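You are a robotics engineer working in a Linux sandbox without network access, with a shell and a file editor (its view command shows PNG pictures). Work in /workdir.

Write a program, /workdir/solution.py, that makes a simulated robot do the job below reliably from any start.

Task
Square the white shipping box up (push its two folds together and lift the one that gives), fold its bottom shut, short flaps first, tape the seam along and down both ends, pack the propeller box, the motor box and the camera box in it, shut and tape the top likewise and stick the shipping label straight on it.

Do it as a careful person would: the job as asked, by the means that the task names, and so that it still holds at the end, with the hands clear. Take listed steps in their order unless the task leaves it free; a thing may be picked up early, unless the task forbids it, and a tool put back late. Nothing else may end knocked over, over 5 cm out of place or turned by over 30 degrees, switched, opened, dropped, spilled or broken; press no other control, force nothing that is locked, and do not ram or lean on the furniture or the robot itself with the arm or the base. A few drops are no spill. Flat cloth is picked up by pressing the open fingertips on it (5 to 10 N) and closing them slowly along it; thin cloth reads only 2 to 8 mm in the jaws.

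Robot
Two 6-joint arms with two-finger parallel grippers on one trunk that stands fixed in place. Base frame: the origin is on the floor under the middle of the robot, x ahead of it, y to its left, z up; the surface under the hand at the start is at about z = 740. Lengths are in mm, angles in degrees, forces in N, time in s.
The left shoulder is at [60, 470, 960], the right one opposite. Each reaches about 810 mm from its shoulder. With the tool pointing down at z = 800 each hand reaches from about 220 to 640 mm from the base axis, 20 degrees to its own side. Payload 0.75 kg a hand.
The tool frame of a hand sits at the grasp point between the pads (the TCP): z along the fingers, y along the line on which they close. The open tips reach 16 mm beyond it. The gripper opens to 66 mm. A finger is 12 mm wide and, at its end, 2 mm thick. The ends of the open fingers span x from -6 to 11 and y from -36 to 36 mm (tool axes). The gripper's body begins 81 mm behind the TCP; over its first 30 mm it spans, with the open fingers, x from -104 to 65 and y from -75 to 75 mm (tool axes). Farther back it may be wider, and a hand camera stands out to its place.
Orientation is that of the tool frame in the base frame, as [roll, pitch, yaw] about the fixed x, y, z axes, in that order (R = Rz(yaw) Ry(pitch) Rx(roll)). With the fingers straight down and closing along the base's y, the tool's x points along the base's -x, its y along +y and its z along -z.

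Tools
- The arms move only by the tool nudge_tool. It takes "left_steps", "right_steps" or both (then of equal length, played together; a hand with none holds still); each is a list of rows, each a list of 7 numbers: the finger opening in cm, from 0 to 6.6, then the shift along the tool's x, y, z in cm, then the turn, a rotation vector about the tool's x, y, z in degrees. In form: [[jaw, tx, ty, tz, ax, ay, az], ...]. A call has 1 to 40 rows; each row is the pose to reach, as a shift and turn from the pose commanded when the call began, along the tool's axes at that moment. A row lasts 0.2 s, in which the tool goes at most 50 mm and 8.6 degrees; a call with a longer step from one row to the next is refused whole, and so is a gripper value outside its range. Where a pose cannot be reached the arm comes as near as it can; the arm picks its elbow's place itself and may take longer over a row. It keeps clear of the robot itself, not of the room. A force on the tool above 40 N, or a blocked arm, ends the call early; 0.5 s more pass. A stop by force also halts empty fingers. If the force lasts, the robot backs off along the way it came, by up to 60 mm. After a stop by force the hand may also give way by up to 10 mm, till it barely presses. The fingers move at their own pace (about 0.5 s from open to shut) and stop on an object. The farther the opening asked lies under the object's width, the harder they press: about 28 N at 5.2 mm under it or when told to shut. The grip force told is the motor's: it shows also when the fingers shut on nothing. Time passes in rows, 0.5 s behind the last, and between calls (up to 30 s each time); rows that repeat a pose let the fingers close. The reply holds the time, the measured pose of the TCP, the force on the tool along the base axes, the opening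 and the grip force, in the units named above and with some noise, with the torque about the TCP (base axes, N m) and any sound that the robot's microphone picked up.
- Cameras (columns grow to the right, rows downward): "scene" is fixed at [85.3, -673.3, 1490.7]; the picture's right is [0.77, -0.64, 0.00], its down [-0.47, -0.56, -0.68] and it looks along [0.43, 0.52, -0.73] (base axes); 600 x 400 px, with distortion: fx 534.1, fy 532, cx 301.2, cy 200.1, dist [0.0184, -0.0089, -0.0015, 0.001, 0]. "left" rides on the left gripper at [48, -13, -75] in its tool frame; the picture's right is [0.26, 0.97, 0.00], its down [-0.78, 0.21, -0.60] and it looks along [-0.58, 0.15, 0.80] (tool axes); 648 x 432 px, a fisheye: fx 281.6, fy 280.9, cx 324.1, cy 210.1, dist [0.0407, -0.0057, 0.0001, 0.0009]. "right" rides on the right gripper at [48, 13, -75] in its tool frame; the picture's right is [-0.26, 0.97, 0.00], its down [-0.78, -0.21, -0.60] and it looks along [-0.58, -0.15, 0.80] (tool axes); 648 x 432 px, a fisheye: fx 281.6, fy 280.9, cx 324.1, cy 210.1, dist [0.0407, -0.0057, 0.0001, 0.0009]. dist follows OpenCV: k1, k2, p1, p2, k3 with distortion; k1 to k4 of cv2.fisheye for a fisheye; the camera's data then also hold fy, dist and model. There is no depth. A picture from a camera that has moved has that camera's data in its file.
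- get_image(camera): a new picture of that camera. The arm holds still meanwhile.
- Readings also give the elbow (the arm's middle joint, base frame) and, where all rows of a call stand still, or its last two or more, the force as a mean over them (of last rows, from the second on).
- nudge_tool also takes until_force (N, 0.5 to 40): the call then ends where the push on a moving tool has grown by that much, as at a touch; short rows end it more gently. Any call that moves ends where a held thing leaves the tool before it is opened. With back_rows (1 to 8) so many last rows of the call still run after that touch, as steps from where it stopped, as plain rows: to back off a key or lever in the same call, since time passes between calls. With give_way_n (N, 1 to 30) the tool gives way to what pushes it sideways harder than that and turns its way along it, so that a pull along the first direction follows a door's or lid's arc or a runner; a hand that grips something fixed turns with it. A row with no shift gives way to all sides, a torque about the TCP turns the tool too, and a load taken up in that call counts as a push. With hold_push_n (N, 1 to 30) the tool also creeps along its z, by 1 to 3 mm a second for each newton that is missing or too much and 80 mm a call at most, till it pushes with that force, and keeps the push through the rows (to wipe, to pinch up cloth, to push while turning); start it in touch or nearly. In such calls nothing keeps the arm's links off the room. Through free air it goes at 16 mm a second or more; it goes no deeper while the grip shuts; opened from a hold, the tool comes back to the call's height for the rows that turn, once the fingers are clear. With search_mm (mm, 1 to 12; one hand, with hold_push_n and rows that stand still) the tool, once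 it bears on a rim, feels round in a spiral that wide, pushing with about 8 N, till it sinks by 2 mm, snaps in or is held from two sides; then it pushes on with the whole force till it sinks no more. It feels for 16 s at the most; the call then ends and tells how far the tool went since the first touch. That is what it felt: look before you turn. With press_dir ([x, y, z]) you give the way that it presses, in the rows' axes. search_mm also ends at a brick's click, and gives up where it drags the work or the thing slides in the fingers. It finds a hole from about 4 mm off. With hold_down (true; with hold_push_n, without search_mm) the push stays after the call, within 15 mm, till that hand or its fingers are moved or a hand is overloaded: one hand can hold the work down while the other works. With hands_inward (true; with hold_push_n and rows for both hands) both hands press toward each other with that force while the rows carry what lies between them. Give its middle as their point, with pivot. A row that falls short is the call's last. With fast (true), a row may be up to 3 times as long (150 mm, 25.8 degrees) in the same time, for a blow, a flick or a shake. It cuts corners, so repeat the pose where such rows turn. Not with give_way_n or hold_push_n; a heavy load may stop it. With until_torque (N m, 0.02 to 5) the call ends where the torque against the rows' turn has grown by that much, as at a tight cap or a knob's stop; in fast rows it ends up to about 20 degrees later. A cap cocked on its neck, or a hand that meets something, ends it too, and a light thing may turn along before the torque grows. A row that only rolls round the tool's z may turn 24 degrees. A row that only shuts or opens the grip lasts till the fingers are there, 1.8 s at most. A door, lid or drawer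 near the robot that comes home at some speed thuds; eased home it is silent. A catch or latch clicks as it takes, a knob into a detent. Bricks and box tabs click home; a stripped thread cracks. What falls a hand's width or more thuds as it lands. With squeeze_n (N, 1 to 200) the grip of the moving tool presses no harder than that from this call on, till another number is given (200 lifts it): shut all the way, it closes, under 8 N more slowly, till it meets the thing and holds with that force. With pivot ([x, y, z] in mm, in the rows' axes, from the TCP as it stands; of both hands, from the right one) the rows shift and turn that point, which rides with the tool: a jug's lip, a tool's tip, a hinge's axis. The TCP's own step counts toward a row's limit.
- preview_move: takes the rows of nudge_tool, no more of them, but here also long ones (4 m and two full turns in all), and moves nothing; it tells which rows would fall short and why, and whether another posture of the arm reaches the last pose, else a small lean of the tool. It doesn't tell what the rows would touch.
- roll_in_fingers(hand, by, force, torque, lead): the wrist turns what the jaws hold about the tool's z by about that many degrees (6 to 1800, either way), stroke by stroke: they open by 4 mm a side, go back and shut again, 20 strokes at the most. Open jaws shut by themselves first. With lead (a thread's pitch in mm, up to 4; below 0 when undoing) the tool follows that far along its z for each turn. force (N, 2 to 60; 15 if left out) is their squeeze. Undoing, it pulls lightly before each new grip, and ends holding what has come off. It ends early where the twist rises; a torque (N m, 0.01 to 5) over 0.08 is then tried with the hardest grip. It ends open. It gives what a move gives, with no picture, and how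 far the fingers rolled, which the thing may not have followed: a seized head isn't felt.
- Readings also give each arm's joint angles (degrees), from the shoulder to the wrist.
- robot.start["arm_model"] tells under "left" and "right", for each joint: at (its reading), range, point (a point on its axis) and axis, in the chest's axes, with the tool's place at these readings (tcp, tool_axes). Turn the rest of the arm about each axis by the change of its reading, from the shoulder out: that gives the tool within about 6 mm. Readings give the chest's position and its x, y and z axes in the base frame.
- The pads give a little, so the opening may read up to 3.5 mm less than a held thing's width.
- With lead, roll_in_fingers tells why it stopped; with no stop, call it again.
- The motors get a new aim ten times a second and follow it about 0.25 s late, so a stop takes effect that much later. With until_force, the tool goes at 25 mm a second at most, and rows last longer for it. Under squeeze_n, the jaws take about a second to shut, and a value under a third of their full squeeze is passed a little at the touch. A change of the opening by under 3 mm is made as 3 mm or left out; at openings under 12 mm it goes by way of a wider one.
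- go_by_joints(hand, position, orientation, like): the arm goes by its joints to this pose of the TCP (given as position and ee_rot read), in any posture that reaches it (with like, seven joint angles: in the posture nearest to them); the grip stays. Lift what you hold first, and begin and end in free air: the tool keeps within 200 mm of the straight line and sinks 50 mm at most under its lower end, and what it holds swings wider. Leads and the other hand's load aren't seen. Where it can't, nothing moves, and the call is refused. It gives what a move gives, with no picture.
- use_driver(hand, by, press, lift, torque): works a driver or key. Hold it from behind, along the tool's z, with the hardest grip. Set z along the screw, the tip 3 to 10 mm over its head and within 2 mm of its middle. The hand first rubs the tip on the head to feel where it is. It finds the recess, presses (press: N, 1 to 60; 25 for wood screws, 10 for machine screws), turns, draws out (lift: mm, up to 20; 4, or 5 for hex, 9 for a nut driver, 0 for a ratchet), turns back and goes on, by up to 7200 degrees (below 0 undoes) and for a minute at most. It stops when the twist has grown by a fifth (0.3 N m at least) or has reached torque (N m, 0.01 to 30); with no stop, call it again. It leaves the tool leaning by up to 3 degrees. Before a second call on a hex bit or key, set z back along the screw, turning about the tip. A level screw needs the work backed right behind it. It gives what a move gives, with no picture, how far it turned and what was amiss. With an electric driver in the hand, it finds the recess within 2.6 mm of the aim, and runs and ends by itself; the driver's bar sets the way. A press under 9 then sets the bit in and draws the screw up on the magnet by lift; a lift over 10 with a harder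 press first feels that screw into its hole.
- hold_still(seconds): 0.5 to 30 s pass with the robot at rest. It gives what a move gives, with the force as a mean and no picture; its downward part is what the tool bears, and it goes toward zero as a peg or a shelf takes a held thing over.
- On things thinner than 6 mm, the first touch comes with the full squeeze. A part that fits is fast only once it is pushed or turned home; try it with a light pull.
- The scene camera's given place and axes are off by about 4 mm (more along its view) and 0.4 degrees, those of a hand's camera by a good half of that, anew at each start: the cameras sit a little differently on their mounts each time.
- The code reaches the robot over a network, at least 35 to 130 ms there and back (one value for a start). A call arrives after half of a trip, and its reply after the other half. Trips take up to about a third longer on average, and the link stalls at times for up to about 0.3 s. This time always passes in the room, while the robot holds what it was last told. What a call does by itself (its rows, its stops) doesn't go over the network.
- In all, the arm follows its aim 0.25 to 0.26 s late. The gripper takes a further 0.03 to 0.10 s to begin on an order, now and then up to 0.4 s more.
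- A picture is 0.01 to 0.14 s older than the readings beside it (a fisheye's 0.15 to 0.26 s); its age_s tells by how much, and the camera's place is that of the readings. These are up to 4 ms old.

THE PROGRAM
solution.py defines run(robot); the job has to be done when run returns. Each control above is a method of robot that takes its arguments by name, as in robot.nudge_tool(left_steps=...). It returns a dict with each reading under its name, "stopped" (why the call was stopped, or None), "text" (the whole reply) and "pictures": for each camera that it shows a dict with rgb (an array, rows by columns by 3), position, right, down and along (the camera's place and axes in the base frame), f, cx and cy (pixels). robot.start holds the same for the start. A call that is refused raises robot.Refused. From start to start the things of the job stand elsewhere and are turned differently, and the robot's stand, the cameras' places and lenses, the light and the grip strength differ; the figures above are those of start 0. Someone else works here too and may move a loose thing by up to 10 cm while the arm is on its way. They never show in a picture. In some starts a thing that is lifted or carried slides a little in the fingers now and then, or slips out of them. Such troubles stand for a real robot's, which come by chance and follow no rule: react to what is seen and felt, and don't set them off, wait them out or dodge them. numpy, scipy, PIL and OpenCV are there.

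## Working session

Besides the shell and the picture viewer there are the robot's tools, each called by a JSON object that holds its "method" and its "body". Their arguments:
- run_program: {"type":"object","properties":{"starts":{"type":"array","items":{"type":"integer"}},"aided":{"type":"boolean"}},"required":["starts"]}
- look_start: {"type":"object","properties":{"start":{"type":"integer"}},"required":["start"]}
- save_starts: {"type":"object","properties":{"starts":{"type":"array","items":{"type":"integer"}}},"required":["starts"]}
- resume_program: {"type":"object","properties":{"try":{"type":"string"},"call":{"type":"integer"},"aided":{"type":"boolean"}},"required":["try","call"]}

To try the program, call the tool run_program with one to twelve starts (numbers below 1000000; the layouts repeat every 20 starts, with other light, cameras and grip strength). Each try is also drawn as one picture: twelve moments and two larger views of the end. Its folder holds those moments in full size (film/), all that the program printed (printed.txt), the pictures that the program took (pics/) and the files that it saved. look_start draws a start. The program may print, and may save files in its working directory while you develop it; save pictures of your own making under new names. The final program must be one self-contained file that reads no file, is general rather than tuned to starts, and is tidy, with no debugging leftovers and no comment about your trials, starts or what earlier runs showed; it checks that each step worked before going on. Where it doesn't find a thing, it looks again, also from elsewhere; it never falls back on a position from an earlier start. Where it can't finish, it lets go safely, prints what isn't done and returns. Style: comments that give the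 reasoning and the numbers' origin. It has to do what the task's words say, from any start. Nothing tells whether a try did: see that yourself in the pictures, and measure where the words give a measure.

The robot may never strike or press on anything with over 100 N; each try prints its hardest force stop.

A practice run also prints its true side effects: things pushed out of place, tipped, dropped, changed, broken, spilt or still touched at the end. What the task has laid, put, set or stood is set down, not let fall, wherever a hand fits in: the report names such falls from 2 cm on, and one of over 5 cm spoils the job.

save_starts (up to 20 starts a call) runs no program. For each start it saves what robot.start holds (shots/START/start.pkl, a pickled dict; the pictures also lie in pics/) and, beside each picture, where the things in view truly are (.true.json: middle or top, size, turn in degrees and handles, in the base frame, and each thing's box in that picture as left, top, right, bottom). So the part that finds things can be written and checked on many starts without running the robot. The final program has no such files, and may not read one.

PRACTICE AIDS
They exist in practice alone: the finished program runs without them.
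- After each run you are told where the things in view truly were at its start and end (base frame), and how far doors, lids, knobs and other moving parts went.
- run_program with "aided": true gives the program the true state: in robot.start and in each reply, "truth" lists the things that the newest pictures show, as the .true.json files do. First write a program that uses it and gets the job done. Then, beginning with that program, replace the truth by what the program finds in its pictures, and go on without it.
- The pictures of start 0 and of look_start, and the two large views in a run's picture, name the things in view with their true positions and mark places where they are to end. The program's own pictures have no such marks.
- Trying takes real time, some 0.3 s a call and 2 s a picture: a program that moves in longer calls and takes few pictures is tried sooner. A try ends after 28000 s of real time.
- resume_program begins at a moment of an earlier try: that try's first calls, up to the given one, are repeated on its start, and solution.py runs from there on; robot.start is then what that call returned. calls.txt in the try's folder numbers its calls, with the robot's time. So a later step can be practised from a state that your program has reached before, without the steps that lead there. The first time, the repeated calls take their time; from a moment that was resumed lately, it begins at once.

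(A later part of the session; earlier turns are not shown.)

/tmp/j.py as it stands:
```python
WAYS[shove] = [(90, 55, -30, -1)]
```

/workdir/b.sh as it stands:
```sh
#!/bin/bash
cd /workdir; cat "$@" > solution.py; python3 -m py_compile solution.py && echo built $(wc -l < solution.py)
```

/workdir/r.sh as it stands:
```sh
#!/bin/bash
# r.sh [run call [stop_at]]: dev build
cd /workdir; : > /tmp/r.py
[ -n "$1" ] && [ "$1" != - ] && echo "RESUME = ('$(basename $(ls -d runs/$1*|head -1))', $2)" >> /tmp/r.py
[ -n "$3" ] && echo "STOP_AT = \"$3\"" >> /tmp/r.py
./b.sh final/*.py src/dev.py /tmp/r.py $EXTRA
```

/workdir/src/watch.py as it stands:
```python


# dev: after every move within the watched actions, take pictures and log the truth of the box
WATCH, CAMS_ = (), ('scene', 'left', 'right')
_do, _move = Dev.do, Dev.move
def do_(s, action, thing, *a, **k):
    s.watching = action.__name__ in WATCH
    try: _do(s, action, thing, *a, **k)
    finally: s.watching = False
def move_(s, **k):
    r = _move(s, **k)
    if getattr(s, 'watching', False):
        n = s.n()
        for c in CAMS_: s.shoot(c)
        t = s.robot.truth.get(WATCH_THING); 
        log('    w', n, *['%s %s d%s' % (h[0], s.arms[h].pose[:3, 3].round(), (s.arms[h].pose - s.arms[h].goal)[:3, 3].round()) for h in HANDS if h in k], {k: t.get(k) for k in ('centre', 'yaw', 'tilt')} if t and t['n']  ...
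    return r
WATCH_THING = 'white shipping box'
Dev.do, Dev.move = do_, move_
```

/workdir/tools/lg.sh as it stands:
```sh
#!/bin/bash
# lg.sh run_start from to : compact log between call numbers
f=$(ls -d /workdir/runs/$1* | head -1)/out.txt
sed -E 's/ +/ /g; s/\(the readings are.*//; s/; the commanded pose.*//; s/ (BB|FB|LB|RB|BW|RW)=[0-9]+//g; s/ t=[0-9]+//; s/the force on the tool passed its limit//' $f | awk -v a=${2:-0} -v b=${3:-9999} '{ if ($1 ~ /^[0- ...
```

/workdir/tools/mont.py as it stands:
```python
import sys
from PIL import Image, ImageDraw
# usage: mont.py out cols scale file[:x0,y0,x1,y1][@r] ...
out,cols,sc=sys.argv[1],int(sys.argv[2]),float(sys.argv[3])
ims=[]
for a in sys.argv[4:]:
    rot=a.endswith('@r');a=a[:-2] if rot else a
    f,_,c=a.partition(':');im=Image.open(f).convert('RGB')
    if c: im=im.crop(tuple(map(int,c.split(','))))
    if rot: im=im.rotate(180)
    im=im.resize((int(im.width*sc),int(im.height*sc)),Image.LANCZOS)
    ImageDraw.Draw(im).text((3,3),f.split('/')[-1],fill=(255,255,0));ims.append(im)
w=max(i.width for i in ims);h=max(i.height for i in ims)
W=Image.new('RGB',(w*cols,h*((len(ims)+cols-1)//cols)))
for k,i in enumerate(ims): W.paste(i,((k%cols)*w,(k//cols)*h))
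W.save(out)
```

View /workdir/v/m.png

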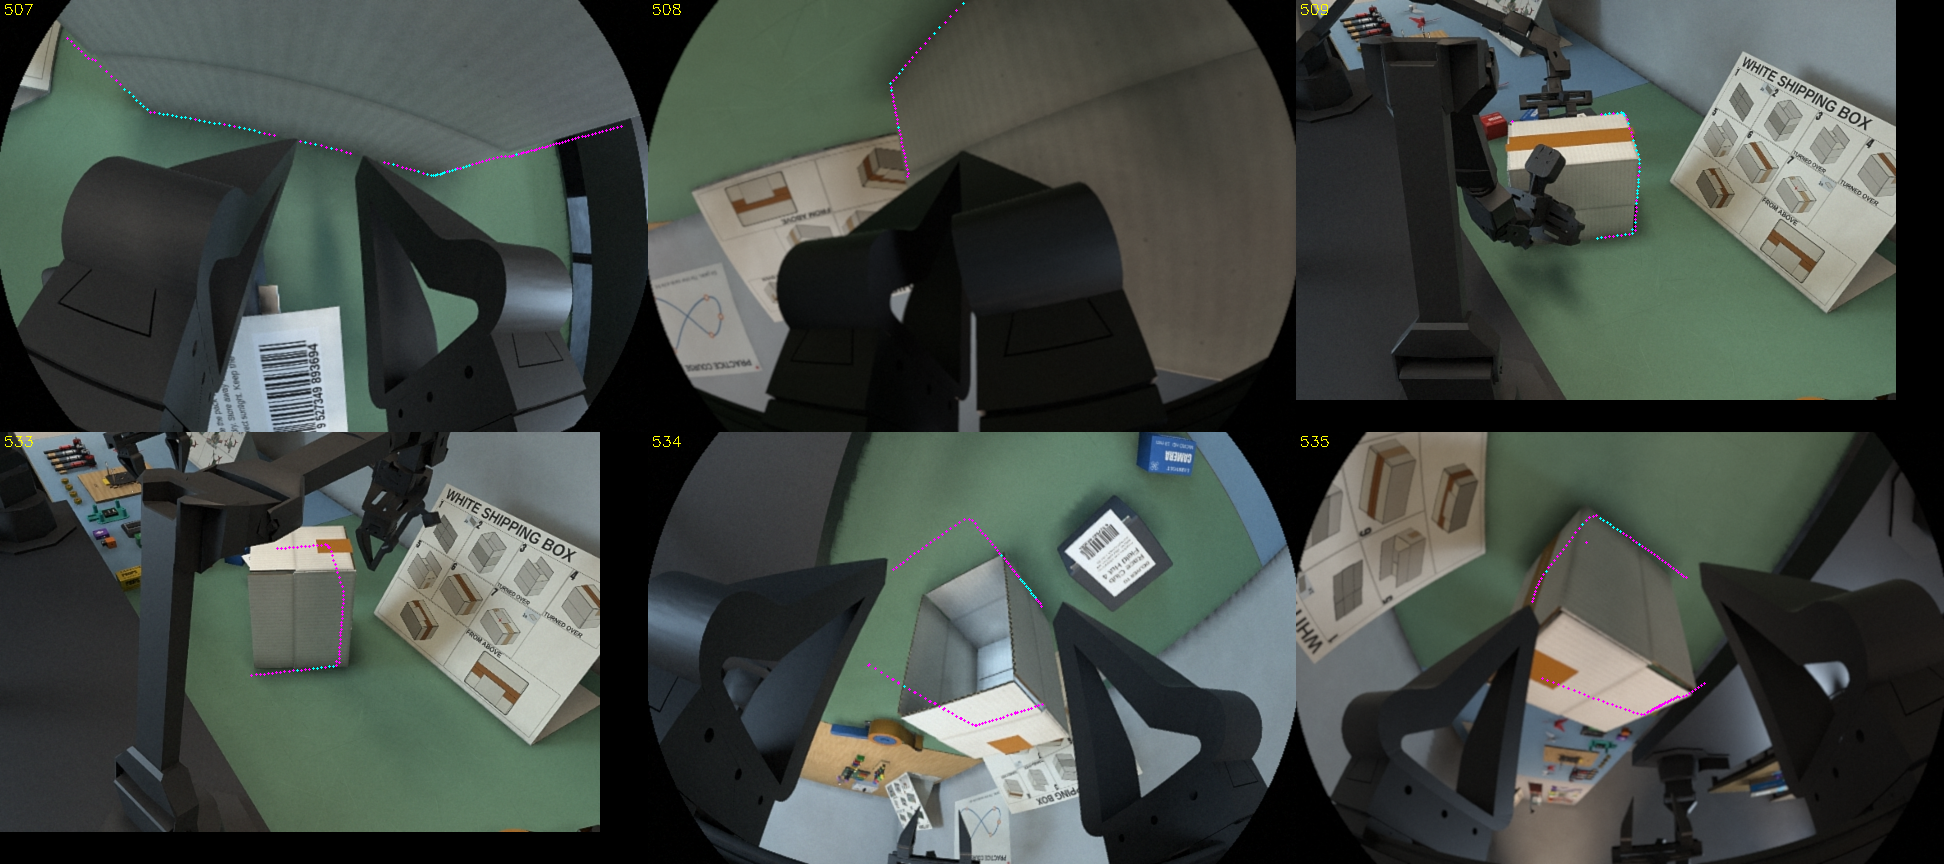

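```bash
cd /workdir && echo "WATCH=('flip',); CAMS_=('scene',)
def _stop(s,*a): raise SystemExit
Dev.look_at_box=_stop" > /tmp/j.py && EXTRA="src/watch.py /tmp/j.py" ./r.sh 169_start121 503 "bend the long top flaps out"; cat src/scan_flip4.py | head -60
```

```text
built 2704
# dev: flips there and back with several settings, logs the roll error after each phase
_flip = flip
def roll_now(bot):
    bot.shoot('scene'); tr = bot.robot.truth
    g = lambda k: np.array(tr['white shipping box' + k]['centre'], float) if tr.get('white shipping box' + k, {}).get('n', 0) == bot.n() else None
    tips = {h: apply(bot.arms[h].pose, [3.5, 0, 16]) for h in HANDS}; ax = unit(tips['left'] - tips['right']); side = unit(np.cross(Z, ax)); up = np.cross(ax, side)
    roll, off = np.nan, {}
    for w, b in ((g(''), g(' front top flap')), (g(' back wall'), g(' back top flap'))):
        if w is not None and b is not None:
            d = unit(b - w); e = np.cross(d, ax); h = 'left' if (w - (tips['left'] + tips['right']) / 2) @ ax > 0 else 'right'; o = tips[h] - w
            roll = np.degrees(np.arctan2(d @ side, -d @ up)); off[h[0]] = '%.0f,%.0f' % (o @ e, o @ d)
    return roll, off, g
def flip(bot, box, target, tilt, swing):
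    if isinstance(bot, Rehearsal): return _flip(bot, box, target, tilt, swing)
    half, start = SHORT / 2 + CARD, box.rim() @ pose(-64 * Z)
    def way(frame, roll, tilt, shares):
        frames = [shifted(blend(frame, TURNING_PLACE, s * s), (s - s * s) * (TURNING_PLACE - frame)[2, 3] * Z) for s in shares]
        return [clasp(T, half, roll, tilt * (1 - s * s), swing + (-30 - swing) * s, 45 + 15 * s) for T, s in zip(frames, shares)]
    take_between(bot, box, start, half, 0, tilt, swing, 45)
    squeezed(bot, way(start, 0, tilt, np.linspace(0.1, 1, 8)))
    for base, tilts in ((0, (0, 10, 20, 30, 45, 20, 0)), (-180, (0, -8, -14, -18, -22, -28, -35, -45, 0))):
        if base: squeezed(bot, [clasp(TURNING_PLACE, half, -roll, 0, -30, 60) for roll in range(20, 181, 20)])
        for t in tilts:
            out = []
            for r in (0, 10, 0):
                squeezed(bot, [clasp(TURNING_PLACE, half, base + (r if base else -r), t, -30, 60)])
                a, off, g = roll_now(bot); out.append('%.0f (%s|%s)' % (wrap(a - base), off.get('l'), off.get('r')))
            log('  tilt', t, *out)
    raise SystemExit
WAYS[flip] = WAYS[_flip]
```

{"method": "resume_program", "body": {"try": "169_start121", "call": 503, "aided": true}}

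```text
start 121: the program ran to its end; ended at 957 s after 41 calls; force stops 0; side effects: none; picture: runs/170_start121/film.png
truly, at the start (base frame, mm): white shipping box middle [346.0, -149.0, 742.0], turned -60.0 degrees; propeller box middle [339.0, 127.0, 755.0], turned -83.0 degrees; white shipping box inside top [307.0, -171.0, 818.0], turned -60.0 degrees; motor box middle [257.0, 23.0, 760.0], turned 11.0 degrees; camera box middle [233.0, 169.0, 757.0], turned -111.0 degrees; shipping label middle [504.0, 105.0, 815.0], turned -96.0 degrees; white shipping box left bottom flap middle [255.0, -161.0, 748.0], turned to 0.0 degrees (shut 90.0, open 0.0); white shipping box left wall middle [329.0, -119.0, 748.0], turned to 2.0 degrees (shut 90.0, open 0.0); white shipping box front bottom flap middle [269.0, -193.0, 742.0], turned to 0.0 degrees (shut 90.0, open 0.0); white shipping box back bottom flap middle [343.0, -324.0, 751.0], turned to 0.0 degrees (shut 90.0, open 0.0); white shipping box back wall middle [420.0, -280.0, 751.0], turned to 178.0 degrees (shut 90.0, open 0.0); white shipping box left top flap middle [403.0, -77.0, 748.0], turned to 0.0 degrees (shut 90.0, open 0.0); white shipping box front top flap middle [424.0, -106.0, 742.0], turned to 0.0 degrees (shut 90.0, open 0.0); white shipping box right bottom flap middle [364.0, -352.0, 744.0], turned to -0.0 degrees (shut 90.0, open 0.0); white shipping box back top flap middle [497.0, -236.0, 751.0], turned to 0.0 degrees (shut 90.0, open 0.0); label feeder middle [530.0, 102.0, 777.0], turned -96.0 degrees
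truly, at the end (base frame, mm): white shipping box middle [377.0, -156.0, 792.0], turned 157.0 degrees; motor box middle [393.0, 280.0, 760.0], turned 180.0 degrees; camera box middle [495.0, 260.0, 757.0], turned -141.0 degrees; shipping label middle [504.0, 105.0, 815.0], turned -96.0 degrees; white shipping box front top flap middle [377.0, -156.0, 881.0], turned to 0.9 degrees (shut 90.0, open 0.0); white shipping box back top flap middle [430.0, -12.0, 881.0], turned to -0.5 degrees (shut 90.0, open 0.0); white shipping box back wall middle [430.0, -12.0, 792.0], turned to 92.6 degrees (shut 90.0, open 0.0); label feeder middle [530.0, 102.0, 777.0], turned -96.0 degrees; white shipping box front bottom flap middle [391.0, -121.0, 742.0], turned to 90.2 degrees (shut 90.0, open 0.0); white shipping box left top flap middle [506.0, -127.0, 877.0], turned to 0.3 degrees (shut 90.0, open 0.0); white shipping box right top flap middle [300.0, -41.0, 877.0], turned to 0.0 degrees (shut 90.0, open 0.0); white shipping box left wall middle [506.0, -127.0, 792.0], turned to 87.4 degrees (shut 90.0, open 0.0); leaflet middle [733.0, -315.0, 873.0], turned -90.0 degrees
truly, parts that move: white shipping box left bottom flap turns from 90 (shut) to 0 (open) degrees: 0 at the start, -1.3 to 154.8 on the way, 91.1 at the end; white shipping box left wall turns from 90 (shut) to 0 (open) degrees: 2 at the start, 2 to 131.7 on the way, 87.4 at the end; white shipping box front bottom flap turns from 90 (shut) to 0 (open) degrees: 0 at the start, -1.2 to 90.4 on the way, 90.2 at the end; white shipping box back bottom flap turns from 90 (shut) to 0 (open) degrees: 0 at the start, -1 to 90.5 on the way, 90 at the end; white shipping box back wall turns from 90 (shut) to 0 (open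) degrees: 178 at the start, 48.3 to 178 on the way, 92.6 at the end; white shipping box left top flap turns from 90 (shut) to 0 (open) degrees: 0 at the start, 0 to 0.3 on the way, 0.3 at the end; white shipping box front top flap turns from 90 (shut) to 0 (open) degrees: 0 at the start, -0.5 to 3.6 on the way, 0.9 at the end; white shipping box right bottom flap turns from 90 (shut) to 0 (open) degrees: -0 at the start, -0.3 to 154.6 on the way, 91.1 at the end
```

```bash
cd /workdir && W=200 tools/lg.sh 170; rm -f v/m.png; python3 tools/mont.py v/m.png 5 1 $(ls runs/170*/pics/*scene.png | tail -15 | sed 's/$/:150,40,450,300/')
```

```text
STEP 503 turn the box over cpu=1
 503 flip shippi room 18 (50, -45)
 w 515 l [433. 5. 838.] d[2. 1. 1.] r [ 353. -165. 839.] d[-0. -0. 0.] {'centre': [376.0, -158.0, 866.0], 'yaw': -23.0, 'tilt': 90}
 w 517 l [431. 4. 835.] d[ 0. -0. -2.] r [ 353. -164. 840.] d[-0. 1. 1.] {'centre': [375.0, -159.0, 867.0], 'yaw': -24.0, 'tilt': 90}
 w 519 l [430. 4. 836.] d[-1. 0. -1.] r [ 353. -164. 840.] d[0. 1. 2.] {'centre': [375.0, -159.0, 868.0], 'yaw': -24.0, 'tilt': 91}
 w 521 l [429. 4. 836.] d[-2. -0. -1.] r [ 353. -164. 840.] d[-0. 0. 2.] {'centre': [375.0, -159.0, 868.0], 'yaw': -24.0, 'tilt': 91}
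 w 523 l [430. 2. 854.] d[-1. -2. -1.] r [ 352. -165. 858.] d[-1. -0. 1.] {'centre': [377.0, -158.0, 885.0], 'yaw': -22.0, 'tilt': 94}
 w 525 l [429. 3. 865.] d[-2. -1. -5.] r [ 352. -165. 873.] d[-1. 0. 2.] {'centre': [380.0, -158.0, 900.0], 'yaw': -23.0, 'tilt': 96}
 w 527 l [429. 3. 882.] d[-2. -1. -3.] r [ 352. -165. 890.] d[-1. -1. 3.] {'centre': [385.0, -162.0, 913.0], 'yaw': -24.0, 'tilt': 96}
 w 529 l [428. 2. 896.] d[-3. -2. -4.] r [ 352. -166. 904.] d[-1. -1. 2.] {'centre': [391.0, -165.0, 923.0], 'yaw': -26.0, 'tilt': 95}
 w 531 l [428. 2. 912.] d[-4. -2. -3.] r [ 352. -166. 917.] d[-1. -2. 0.] {'centre': [346.0, -152.0, 890.0], 'yaw': 153.0, 'tilt': 95}
 w 533 l [458. -11. 879.] d[-5. -2. -1.] r [ 382. -179. 881.] d[-3. -1. -0.] {'centre': [402.0, -175.0, 842.0], 'yaw': 158.0, 'tilt': 93}
 w 535 l [446. -5. 856.] d[-4. -1. -7.] r [ 372. -173. 866.] d[-1. -1. 3.] {'centre': [391.0, -172.0, 826.0], 'yaw': 158.0, 'tilt': 97}
 w 537 l [440. -2. 846.] d[-4. -1. -5.] r [ 365. -170. 854.] d[-1. -0. 2.] {'centre': [383.0, -168.0, 814.0], 'yaw': 158.0, 'tilt': 96}
 w 539 l [436. -1. 836.] d[-4. -1. -4.] r [ 362. -169. 844.] d[ 0. -1. 2.] {'centre': [379.0, -165.0, 804.0], 'yaw': 158.0, 'tilt': 94}
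 w 541 l [443. 2. 840.] d[ 4. 1. -0.] r [ 361. -169. 841.] d[-1. -1. 0.] {'centre': [376.0, -159.0, 800.0], 'yaw': 157.0, 'tilt': 93}
 w 543 l [449. 24. 841.] d[-0. 0. -2.] r [ 351. -191. 845.] d[-1. 0. 1.] {'centre': [377.0, -156.0, 792.0], 'yaw': 157.0, 'tilt': 90}
END 544 cpu=2
```

View /workdir/v/m.png

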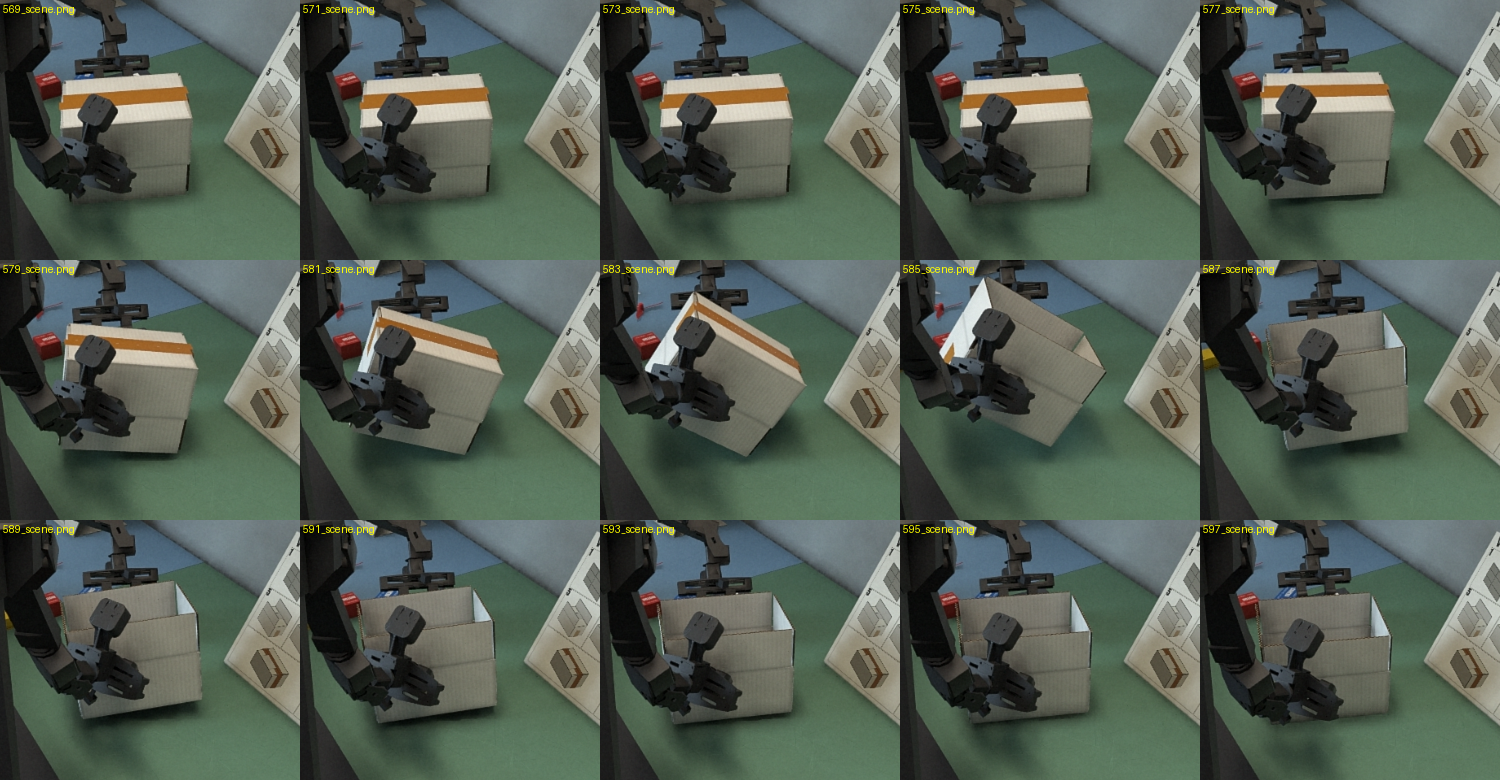

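```bash
cd /workdir; wc -l final/*.py; grep -n "^def \|^class " final/6acts.py; sed -n '/^class Clasp/,/^def shove/p' final/6acts.py
```

```text
   201 final/1geo.py
   201 final/2bot.py
   290 final/3plan.py
   322 final/4see.py
   325 final/5things.py
   542 final/6acts.py
   202 final/7look.py
   168 final/8plan.py
   310 final/9job.py
  2561 total
13:def both(function, *arguments):
17:def pick(bot, thing, hand, grasp):
36:def put(bot, thing, hand, grasp, place):
52:def slide(bot, box, target, left_way, right_way):
80:def open_up(bot, box):
121:def stand_up(bot, box, target, facing):
151:def carry(bot, box, target, bend, slants):
175:def crease(bot, box, opening, slants):
200:def fold(bot, box, swings):
230:def topple(bot, gun, slant, spin):
247:def heave(bot, gun, target, along, facing, slant, drag):
277:def tape(bot, box, gun, steepest, swing):
364:class Clasp:
402:def flip(bot, box, aside, *way):
420:def shove(bot, box, target, turn, *way):
434:def flare(bot, box, slants):
458:def ware_grasp(ware, turn, slant=22, off=None, skew=0):
464:def stow(bot, box, ware):
484:def label_grasp(skew, bend):
490:def peel(bot, label, skew):
509:def stick(bot, box, label, skew, swing):
class Clasp:
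    """Both hands on opposite walls, pressing toward each other. The right one's shut fingers bear the box, but only with a
    corner, so they are swung to the side. The left one's slide on the wall and just back it.
    """

    def __init__(self, bot, half, force, tilt, swing, facing=1):
        self.bot, self.half, self.force, self.tilt, self.swing, self.facing = bot, half, force, tilt, swing, facing

    def poses(self, frame, out=0):
        # Shut fingers form a wedge. Unless they meet the wall at 37 degrees or more, their side touches it and twists the box.
        slant = max(45, np.degrees(np.arcsin(sin(37) / cos(self.swing))))
        return {"left": frame @ tip_at([self.half + out + 5.5 * sin(self.tilt), 0, 0], lean(180, 90 - self.tilt), self.facing * Z),
                "right": frame @ tip_at([-self.half - out - 3, 0, 0], lean(self.swing, slant), -Z)}

    def move(self, frames, share=1, step=8):
        for poses in map(self.poses, frames):
            self.bot.move(**poses, squeeze=share * self.force, step=step, turn=5)
            wanted, found = (gap(at["left"], at["right"])[0] for at in (poses, {h: self.bot.pose(h) for h in HANDS}))
            if found < wanted - 14:
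                raise Hindered("the box is not between the hands")

    def take(self, box, frame, opening):
        self.bot.jaws(left=opening, right=0)
        self.bot.arrive(box, **self.poses(frame, 25))
        self.bot.settle(*HANDS)
        self.bot.move(**self.poses(frame), step=5)
        for share in (1 / 3, 2 / 3, 1):
            self.move([frame], share)

    def set_down(self, frame):
        low = shifted(frame, -3 * Z)
        self.move([low], step=4)
        # Shut fingers can cling to the wall and draw the box after them.
        self.bot.jaws(right=12)
        self.bot.move(**{h: [T] * 4 for h, T in self.poses(low).items()})
        self.bot.move(**self.poses(frame, 25), step=6)


def flip(bot, box, aside, *way):
    """Turns the box over in its place. Lifted below its centre of weight, it rolls over its flaps and comes to hang upright.

    The fingertips take it 25 mm below that centre and `aside` of it. Up to 5 mm aside, friction would keep it from tipping.
    """
    def at(height, y=aside):
        return box.ground() @ pose([0, y, height])

    # With the joints' friction, 18 N just stays under the force stop.
    clasp = Clasp(bot, SHORT / 2 + CARD, 18, *way)
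    clasp.take(box, at(87), 24)
    for roll in range(20, 270, 30):
        bot.sweep(moved(at(min(87 + 2 * roll, 150)) @ pose(R=rx(roll)) @ inv(at(87)), box.balls()))
    # If it hangs askew, its low edge lands first. It is then laid down about that edge.
    clasp.move([at(height) for height in (105, 120, 135, 150, 165)] + [at(130, -25), at(112, -12), at(101, -5)])
    clasp.set_down(at(93, 0))


def shove(bot, box, target, turn, *way):
```

```bash
cd /workdir; W=220 tools/lg.sh 169_start121 503 540; sed -n 1,201p final/2bot.py
```

```text
STEP 503 turn the box over cpu=75
 503 flip shippi room 18 (50, -45)
PRINT Giving up: cannot find the shipping box. Not done: bend the long top flaps out; pack the propeller box; pack the motor box; pack the camera box; fold the top's short flaps; fold the top's long flaps; tape the top; 
END 572 cpu=81


# A joint comes to rest short of its command: by its friction in the way it last turned, and by what its soft
# drive yields to a torque. Both were measured on the arms (degrees; degrees per N m).
FRICTION = vec(0.15, 0.5, 0.42, 0.19, 0.26, 0.2)
FRICTION_PER_NM = vec(0, 0.088, 0, 0, 0, 0)
YIELD_PER_NM = vec(0.3, 0.205, 0.085, 0.54, 0.25, 1.1)
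OPEN, FINGERTIP = 66.0, vec(3.5, 0, 16)
OUT_OF_REACH = "out of reach"


def joint_torques(points, axes, at, force, last=5):
    """Torques (N m) that a force at a point puts on the joints up to `last`."""
    torques = np.einsum("ij,ij->i", np.cross(at - points, force), axes) / 1000
    torques[last + 1:] = 0
    return torques


class Arm:
    """One arm. `q` are its joints as read; poses are true ones, corrected by the errors that the pictures showed."""

    def __init__(self, hand):
        self.hand = hand
        # Zero errors of the six joints, then the shift and the tilt of the arm's foot (it dips a little forward).
        self.errors = Unknown([1, 1, 1, 3, 3, 3, 4, 4, 3, 0.3, 0.3], [0] * 9 + [0.1, 0.4])
        self.q = self.told = self.opening = self.cmd = self.goal = self.held = None
        self.way, self.trim, self.push = np.zeros(6), np.zeros(6), np.zeros(3)
        self.jaw = self.jaw_sent = OPEN

    def read(self, reply):
        h = self.hand
        self.told = pose(reply[h + "_position"], Rotation.from_euler("xyz", reply[h + "_ee_rot"], degrees=True).as_matrix())
        self.q = ik(h, self.told, flipped=reply[h + "_joint angles"][5] < 0)
        self.opening = reply[h + "_finger_gap"]

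    def foot(self):
        errors, shoulder = self.errors.value, SHOULDER[self.hand]
        R = rotv([errors[9], errors[10], 0])
        return pose(shoulder + errors[6:9] - R @ shoulder, R)

    def pose_at(self, q):
        return self.foot() @ fk(self.hand, q + self.errors.value[:6])

    def joints_at(self, T):
        return ik(self.hand, inv(self.foot()) @ T) - self.errors.value[:6]

    @property
    def pose(self):
        return self.pose_at(self.q)

    def command(self, q, before, push):
        """The pose to command so that the joints come from `before` to q and press with `push` there."""
        self.way = np.where(np.abs(q - before) > 0.03, np.sign(q - before), self.way)
        T, points, axes = chain(self.hand, q)
        weights = [((points[1] + points[2]) / 2, 0.8, 1), ((points[2] + points[3]) / 2, 0.7, 2), (apply(T, [-12, 0, -110]), 0.9, 5)]
        tip = apply(T, FINGERTIP)
        if self.held:
            weights.append((apply(T @ self.held.in_hand, self.held.middle), self.held.mass, 5))
            tip = apply(T @ self.held.in_hand, self.held.tip)
        torque = sum(joint_torques(points, axes, at, -9.81 * kg * Z, last) for at, kg, last in weights)
        torque -= joint_torques(points, axes, tip, push)
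        friction = FRICTION + FRICTION_PER_NM * np.abs(torque)
        return fk(self.hand, q + self.way * friction - YIELD_PER_NM * torque + self.trim)


def subdivide(starts, paths, step, turn):
    """Cuts the hands' paths alike into pieces of at most `step` mm and `turn` degrees."""
    before, rows = dict(starts), {h: [] for h in paths}
    for k in range(len(next(iter(paths.values())))):
        n = max(int(np.ceil(max(np.array(gap(before[h], paths[h][k])) / [step, turn]) - 1e-3)) for h in paths) or 1
        for h in paths:
            rows[h] += [blend(before[h], paths[h][k], (i + 1) / n) for i in range(n)]
            before[h] = paths[h][k]
    return rows


def as_lists(poses):
    return {h: p if isinstance(p, list) else [p] for h, p in poses.items()}


class Bot:
    """Moves the soft arms to true poses, and presses with them by commanding what the wanted force will bend them."""

    def __init__(self, robot):
        self.robot, self.sounds = robot, []
        self.arms = {h: Arm(h) for h in HANDS}
        self.read(robot.start)

    def read(self, reply):
        self.reply = reply
        self.sounds += [line for line in reply["text"].splitlines() if line.startswith("heard")]
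        for arm in self.arms.values():
            arm.read(reply)

    def listen(self):
        self.sounds = []

    def heard(self, sound):
        return any(sound in line for line in self.sounds)

    def take_over(self):
        """Rows count from the commanded poses, which no reading tells and a stop resets: command ones that hold the arms."""
        for h, arm in self.arms.items():
            arm.way, arm.trim = np.zeros(6), np.zeros(6)
            for T in (arm.command(arm.q, arm.q, arm.push), arm.told):
                arm.cmd = T
                with contextlib.suppress(self.robot.Refused):
                    self.read(self.robot.go_by_joints(
                        hand=h, position=T[:3, 3].tolist(), like=np.insert(arm.q * MIRROR[h], 2, 0).tolist(),
                        orientation=Rotation.from_matrix(T[:3, :3]).as_euler("xyz", degrees=True).tolist()))
                    break
            arm.goal = arm.pose

    def send(self, commands, wait):
        """Plays commanded poses and then `wait` rows at rest. Gives the reason if the robot stopped on the way."""
        rows = subdivide({h: self.arms[h].cmd for h in commands}, commands, 49, 8.5)
        rows = {h: r + r[-1:] * wait for h, r in rows.items()}
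        for first in range(0, len(next(iter(rows.values()))), 40):
            steps = {}
            for h in rows:
                arm, part = self.arms[h], rows[h][first:first + 40]
                shifts = [inv(arm.cmd) @ T for T in part]
                steps[h + "_steps"] = [[arm.jaw / 10, *(D[:3, 3] / 10).tolist(), *logr(D[:3, :3]).tolist()] for D in shifts]
                arm.cmd, arm.jaw_sent = part[-1], arm.jaw
            self.read(self.robot.nudge_tool(**steps))
            # A row that the arm cannot quite reach ends the call too, but only the text tells of it.
            stopped = self.reply["stopped"] or OUT_OF_REACH in self.reply["text"] and OUT_OF_REACH
            if stopped:
                self.take_over()
                return stopped
        return None

    def follow(self, joint_rows, push=None, squeeze=0, wait=1):
        """Takes the arms through rows of joint angles. Within three rows they take up a push, and a squeeze toward each other.

        The force is reckoned from the motors, and friction alone can trip its stop: then the rest goes at half speed.
        After a row that is just out of reach, it goes on with the next one.
        """
        stops = 0
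        while all(joint_rows.values()):
            commands = {}
            tips = {h: [apply(self.arms[h].pose_at(q), FINGERTIP) for q in rows] for h, rows in joint_rows.items() if squeeze}
            for h, rows in joint_rows.items():
                arm = self.arms[h]
                before, commands[h] = arm.q, []
                for k, q in enumerate(rows):
                    wanted = (push or {}).get(h, np.zeros(3)) + (squeeze and squeeze * unit(tips[other(h)][k] - tips[h][k]))
                    share = min(1.0, (k + 1) / min(3, len(rows)))
                    commands[h].append(arm.command(q, before, arm.push + share * (wanted - arm.push)))
                    before = np.where(np.abs(q - before) > 0.03, q, before)
                arm.goal, arm.push = arm.pose_at(rows[-1]), wanted
            stopped = self.send(commands, wait)
            for arm in self.arms.values():
                if arm.held and arm.opening < arm.held.width - 8:
                    raise Hindered(f"the {arm.held.name} has left the fingers")
            if not stopped:
                return
            k = np.argmin(sum(np.abs(np.array(rows) - self.arms[h].q).sum(axis=1) for h, rows in joint_rows.items()))
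            if stopped == OUT_OF_REACH and all(gap(self.arms[h].told, fk(h, rows[k]))[0] < 18 for h, rows in joint_rows.items()):
                joint_rows = {h: rows[k + 1:] for h, rows in joint_rows.items()}
                continue
            stops += 1
            if stops == 3:
                raise Hindered(stopped)
            rest = {h: [self.arms[h].q] + rows[k:] for h, rows in joint_rows.items()}
            joint_rows = {h: [q for a, b in zip(rows, rows[1:]) for q in ((a + b) / 2, b)] for h, rows in rest.items()}

    def move(self, step=25, turn=6, push=None, squeeze=0, wait=1, **poses):
        """Moves the hands on straight lines through one pose each, or through lists of as many poses."""
        rows = subdivide({h: self.arms[h].goal for h in poses}, as_lists(poses), step, turn)
        self.follow({h: [self.arms[h].joints_at(T) for T in rows[h]] for h in rows}, push, squeeze, wait)

    def settle(self, *hands, tolerance=1.0):
        """In free air: trims the commands until the hands are where they were sent. Straight moves keep the trim."""
        for _ in range(5):
            commands = {}
            for h in hands:
                arm = self.arms[h]
                far, turned = gap(arm.pose, arm.goal)
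                if far > tolerance or turned > 0.7 * tolerance:
                    q = arm.joints_at(arm.goal)
                    short = q - arm.q
                    arm.trim = np.clip(arm.trim + np.where(short * arm.way > 0, 0.9, 0.4) * short * (np.abs(short) > 0.03), -2, 2)
                    commands[h] = [arm.command(q, arm.q, arm.push)]
            stopped = commands and self.send(commands, wait=0)
            if not commands or stopped == OUT_OF_REACH:
                return
            if stopped:
                raise Hindered("a hand met something")

    def jaws(self, **openings):
        """Sets the openings that the jaws take with the next move."""
        for h, opening in openings.items():
            self.arms[h].jaw = opening

    def grip(self, **openings):
        """Opens or shuts the jaws with the hands still. Card that gives way can stop the call; then it is repeated."""
        self.jaws(**openings)
        still = {h: [self.arms[h].cmd] for h in openings if openings[h] != self.arms[h].jaw_sent}
        if still and self.send(still, wait=2):
            self.send({h: [self.arms[h].cmd] for h in still}, wait=2)
```

```bash
cd /workdir; cat final/9job.py
```

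```text
# ---------------------------------------------------------------------------------------------------------------
# The job

CREASED, HALF_SHUT, SHUT, FLARED = 86.0, 45.0, 90.0, -32.0    # where flaps rest after each treatment
SQUARING_PLACE, WORK_PLACE = vec(360, -60, 10), vec(360, -45, 48)    # near these, both arms reach the box best
TRIES = 8


class Job(Planner):
    def __init__(self, robot):
        super().__init__(robot)
        self.outcomes, self.gun_home, self.skew, self.aside = [], None, None, 9
        self.pinch, self.fold_tried, self.taped, self.labelled = 22, False, set(), False

    def change_box(self, outcomes, action, *arguments):
        """Does something to the box, and looks which of the possible outcomes has come about. Gives the pictures."""
        self.handling, self.outcomes = self.box, [*outcomes, self.box.at()]
        self.do(action, self.box, *arguments)
        return self.look_at_box()

    def evidence(self, shots, guess, others):
        """Either way up the box has the same outline, but a seam that is shut or known to be taped has to show its tape."""
        taped = isinstance(guess, Box) and (guess.stance in self.taped or guess.is_shut())
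        return super().evidence(shots, guess, others) + (1000 * (share(shots, guess.tape_track()[0][0], TAPE) - 0.4) if taped else 0)

    def look_at_box(self):
        outcomes, self.outcomes = self.outcomes, []
        return self.look(self.box, *outcomes)

    def make_room(self, work, around, transport, *details):
        """Sees to it that `work`, a function of the box that gives orders, has room: moves the box, parks the wares."""
        box = self.box
        # A box is set down a few mm off its aim; only a lack of room is worth moving it again.
        for need in (FAIR, 2, -1):
            room = self.room_for(work, box)
            there = room < need and self.site(work, box, around, transport, *details)
            if not there or self.room_for(work, there) < room + 3:
                break
            self.clear([(self.cleared(), transport, box, there, *details), *work(there)], there)
            self.change_box([there], transport, there, *details)
        self.clear(work(box), box)

    def gun_room(self, gun):
        return self.rehearse(self.space([self.gun]), SCANT, pick, gun, "right", GUN_GRASP).room

    def gun_spot(self):
        """The place farthest to the right at which the gun can be taken for taping."""
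        for y, x, turn in itertools.product(range(-700, -400, 20), range(400, 600, 20), (10, 0, 20, 30)):
            there = self.gun.at(x, y, turn, stance="plate")
            if self.inside_mat(np.vstack([corners for corners, _ in there.solids()])) > 0 and self.gun_room(there) > AMPLE:
                return there
        return self.gun_home

    def gun_is_ready(self):
        in_the_way = self.box.stance == "lying" and self.gun.where.value[1] > self.gun_spot().where.value[1] + 60
        return len(self.taped) == 2 or not in_the_way and self.gun.rests_on("plate") and self.gun_room(self.gun) > 0

    def gun_is_home(self):
        far, turned = gap(self.gun.frame(), self.gun_home.frame())
        return far < 25 and turned < 12 and not self.gun.lost

    def heaving_spot(self):
        """A place in the middle of the free mat where the hanging gun can be laid down."""
        gun, space = self.gun, self.space([self.gun])
        start = self.best(self.scant, space, heave, gun, None)
        for turn, x, y in itertools.product((10, 50, -30, 90, -90), (420, 380, 460), (-540, -480, -600)) if start else []:
            there = gun.at(x, y, turn, stance="plate")
            if self.inside_mat([there.where.value]) > 60 and self.best(min(FAIR, start.room - 3), space, heave, gun, there):
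                return there
        raise NoRoom("no room to turn the tape gun over")

    def move_gun(self, there):
        gun = self.handling = self.gun
        if gun.stance in ("roller", "roll"):
            self.do(topple, gun)
            gun.rest("plate")
        elif gun.stance == "plate" and self.best(self.scant, self.space([gun]), pick, gun, "right", PLAIN_GUN_GRASP):
            self.take(gun, "right", PLAIN_GUN_GRASP)
            self.lay(gun, there.frame())
        else:
            there = self.heaving_spot()
            self.do(heave, gun, there)
            gun.become(there)
        self.look(gun)

    def open_box(self):
        box, space = self.box, self.cleared()
        self.make_room(lambda b: [(space, open_up, b), (space, stand_up, b.at(corner=35), None)], box.where.value[:3], slide)
        self.change_box([box.at(corner=corner) for corner in (35, 25, 45, 14)], open_up)

    def stand_box(self):
        box, space = self.box, self.cleared()
        self.make_room(lambda b: [(space, stand_up, b, None)], box.where.value[:3], slide)

        def work(b):
            return [(space, carry, b, b.at(corner=90), 137)]

        there = self.site(work, box.at(corner=box.corner + 10, stance="on flaps"), SQUARING_PLACE, stand_up)
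        if not there:
            raise NoRoom("no room to stand the box up")
        self.clear([(space, stand_up, box, there), *work(there)], there)
        self.change_box([there, there.at(corner=box.corner), box.at(corner=2)], stand_up, there)

    def square_box(self):
        # Bent corners spring back by 47 degrees.
        box, space, bend = self.box, self.cleared(), 90 + 47 * np.sign(90 - self.box.corner)
        self.make_room(lambda b: [(space, carry, b, b.at(corner=90), bend)], SQUARING_PLACE, carry, None)
        self.change_box([box.at(corner=90), box.at(corner=80)], carry, box.at(corner=90), bend)

    def shutting(self, box, first=0):
        """The orders that shut the box's upper end, from the `first` on, and the one that gets it away afterwards."""
        space, shut = self.cleared(), box.at(flaps=SHUT)
        return [(space, crease, box, 22), (space, fold, box), (space, tape, box, self.gun),
                (space, flip, shut, self.aside) if box.stance == "on flaps" else (space, shove, shut, None)][first:]

    def crease_short_flaps(self):
        box = self.box
        self.make_room(self.shutting, WORK_PLACE, *((carry, None) if box.flaps.value[:2].max() < 12 else (shove,)))
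        outcomes = [box.at(flaps=[*short, *box.flaps.value[2:]]) for short in itertools.product((CREASED, 20), repeat=2)]
        # Flaps that were creased before, but not enough, get a tighter pinch.
        self.pinch = max(12, self.pinch - 5) if box.flaps.value[:2].min() > 70 else 22
        self.fold_tried = False
        self.change_box(outcomes, crease, self.pinch)

    @staticmethod
    def folded(box):
        """Each long flap either stays half shut or has not been creased."""
        return [box.at(flaps=[CREASED, CREASED, *long]) for long in itertools.product((HALF_SHUT, 8), repeat=2)]

    def fold_long_flaps(self):
        box = self.box
        self.make_room(lambda b: self.shutting(b, 1), box.where.value[:3], shove)
        self.fold_tried = True
        self.change_box(self.folded(box), fold)

    def note_if_taped(self):
        """Looks at the seam and at both ends of a shut box; if an end cannot be seen, the tape's sound has to do."""
        box = self.box
        if box.is_shut():
            track = box.tape_track()
            shots = self.views([box.rim()[:3, 3]] * 2) + self.views(*zip(*[(points.mean(axis=0), heading(-outward)) for points, outward in track[1:]]))
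            if min(share(shots, points, TAPE, outward, unseen=1) for points, outward in track) > 0.85:
                self.taped.add(box.stance)

    def tape_seam(self):
        box, gun, place = self.box, self.gun, self.gun.frame()
        self.make_room(lambda b: self.shutting(b, 2), box.where.value[:3], shove)
        # The gun is taken only if there is room to use it.
        self.way(tape, box, gun, touching=[gun])
        self.take(gun, "right", GUN_GRASP)
        self.hold("right", gun, GUN_GRASP)
        self.outcomes = [box.at(flaps=SHUT), *self.folded(box)]
        self.do(tape, box, gun)
        box.flaps.expect(SHUT)
        self.lay(gun, place)
        self.look_at_box()
        self.note_if_taped()

    def turn_over(self):
        box, space = self.box, self.cleared()

        def upright(b):
            return b.at(corner=180 - b.corner, stance="on bottom", flaps=0)

        self.make_room(lambda b: [(space, flip, b, self.aside), (space, carry, upright(b), None, None)], box.where.value[:3], shove)
        self.change_box([upright(box)], flip, self.aside)
        # Should it not have tipped, it is taken farther from its middle.
        self.aside += 4

    def packing(self, box):
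        space = self.cleared()
        return [(space, flare, box)] * bool(box.flaps.value[2:].max() > -20) + [(space, stow, box, ware) for ware in self.wares if not ware.packed]

    def flare_long_flaps(self):
        box = self.box
        self.make_room(self.packing, WORK_PLACE, carry, None)
        self.change_box([box.at(flaps=[0, 0, *long]) for long in itertools.product((FLARED, -10), repeat=2)], flare)

    def pack(self, ware):
        self.make_room(self.packing, WORK_PLACE, carry, None)
        self.handling, grasps = ware, self.grasps(self.space([ware]), self.scant, ware)
        if not grasps:
            raise NoRoom(f"no room to pick up the {ware.name}")
        self.take(ware, *grasps[0])
        self.do(stow, self.box, ware)
        if not self.note_if_packed(ware, [self.shoot("left")]):
            raise Hindered(f"the {ware.name} is not to be seen in the box")
        self.look_at_box()

    def note_if_packed(self, ware, shots):
        """The smallest ware covers 8 percent of the box's floor."""
        ware.packed = share(shots, self.box.floor_points(), ware.shapes[0][1]) > 0.03
        if ware.packed:
            self.things.remove(ware)
        return ware.packed

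    def stick_label(self):
        box, label, space = self.box, self.label, self.cleared()
        if not label.holder:
            free = [box, label, self.feeder, *self.wares]
            self.skew = next((skew for skew in (-30, -15, 0, -45) if self.best(FAIR, self.space(free), peel, label, skew)), -30)
            self.make_room(lambda b: [(self.space(free, [b]), peel, label, self.skew), (space, stick, b, label, self.skew)], box.where.value[:3], shove)
            self.handling = label
            self.do(peel, label, self.skew, touching=[self.feeder])
        shots = self.change_box([], stick, label, self.skew)
        # The label hides the tape on its side of the seam.
        self.labelled = share(shots, apply(box.rim(), [(x, y, CARD) for x in (4, 10) for y in range(-40, 41, 10)]), TAPE) < 0.2
        if self.labelled:
            self.things.remove(label)

    def steps(self):
        """Each step with the test of whether it is done."""
        box, turned = self.box, self.box.stance == "on bottom"
        short, long = box.flaps.value[:2], box.flaps.value[2:]
        # Long flaps that both stay upright have jammed on short ones that stand too high.
        jammed = self.fold_tried and long.max() < 28

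        def shutting(end, stance, past):
            return [(f"fold the {end}'s short flaps", past or stance in self.taped or short.min() > 70 and not jammed, self.crease_short_flaps),
                    (f"fold the {end}'s long flaps", past or stance in self.taped or long.min() > 28, self.fold_long_flaps),
                    (f"tape the {end}", past or stance in self.taped, self.tape_seam)]

        return [("lay the tape gun ready", self.gun_is_ready(), lambda: self.move_gun(self.gun_spot())),
                ("open the flat box", box.stance != "lying" or box.corner > 18, self.open_box),
                ("stand the box bottom up", box.stance != "lying", self.stand_box),
                ("square the box", turned or short.min() > 70 or abs(box.corner - 90) < 4, self.square_box),
                *shutting("bottom", "on flaps", turned),
                ("turn the box over", turned, self.turn_over),
                ("bend the long top flaps out", turned and (long.max() < -20 or self.wares[-1].packed), self.flare_long_flaps),
                *((f"pack the {ware.name}", ware.packed, functools.partial(self.pack, ware)) for ware in self.wares),
                *((name, turned and done, act) for name, done, act in shutting("top", "on bottom", False)),
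                ("stick the label on", self.labelled, self.stick_label),
                ("put the tape gun back", self.gun_is_home(), lambda: self.move_gun(self.gun_home))]

    def let_go(self):
        """Draws both hands back from whatever they touch, and puts back what they hold."""
        for arm in self.arms.values():
            if arm.held and arm.opening < arm.held.width - 8:
                arm.held.set_free()
        self.grip(**{h: min(OPEN, arm.opening + 12) for h, arm in self.arms.items() if not arm.held})
        # The tape gun goes far enough for its tape to be cut, while the left hand still holds the box down.
        for h, arm in reversed(self.arms.items()):
            arm.goal = arm.pose
            if self.space().gap(self.balls(h)) < 10:
                away = shifted(arm.goal, (130 if arm.held is self.gun else 60) * unit(Z - 0.5 * arm.goal[:3, 2]))
                if self.rehearse(Space(self.fixed), SCANT, lambda bot: bot.travel(**{h: away})).room > SCANT:
                    self.move(**{h: away}, step=6)
        if self.handling.holder and self.handling is not self.label:
            self.lay(self.handling, self.handling.at().frame())

    def recover(self):
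        """After a hindrance: lets go, and looks how far the step has got and where the thing that it handled now is."""
        self.let_go()
        thing, shots = self.handling, self.look_at_box()
        if thing in self.wares and self.box.stance == "on bottom" and self.note_if_packed(thing, shots):
            return
        if thing is not self.box and not thing.holder:
            # The job can go on until the thing is needed again.
            with contextlib.suppress(GiveUp):
                self.look(thing)
        if self.box.stance not in self.taped:
            self.note_if_taped()

    def attempt(self, name, act):
        self.handling = self.box
        for action in (act, self.recover, self.recover):
            try:
                return action()
            except Hindered as why:
                print(f"While trying to {name}: {why}.")
                # The rehearsals' balls and blocks are larger than the parts, so a little less room may still do.
                self.scant -= 4 * isinstance(why, NoRoom)
                if isinstance(why, Moved):
                    self.outcomes, self.fold_tried = [], False
        raise GiveUp(f"could not {name}")

    def work(self):
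        """Always takes the first step that is not done, so that one that has come undone is done again."""
        tries = collections.Counter()
        while True:
            name, act = next(((name, act) for name, done, act in self.steps() if not done), (None, None))
            if not name:
                return
            if not tries[name]:
                self.scant, self.doubted = SCANT, []
            tries[name] += 1
            if tries[name] > TRIES:
                raise GiveUp(f"could not {name}")
            self.attempt(name, act)

    def run(self):
        try:
            self.take_over()
            self.survey()
            self.gun_home = self.gun.at()
            self.work()
            print("The box is packed, taped and labelled.")
        except (GiveUp, Hindered) as why:
            undone = [name for name, done, _ in self.steps() if not done] if self.gun_home else ["everything"]
            print(f"Giving up: {why}. Not done: {'; '.join(undone)}.")
            with contextlib.suppress(Hindered):
                self.let_go()
        with contextlib.suppress(Hindered):
            self.travel(**REST)


def run(robot):
    Job(robot).run()
```

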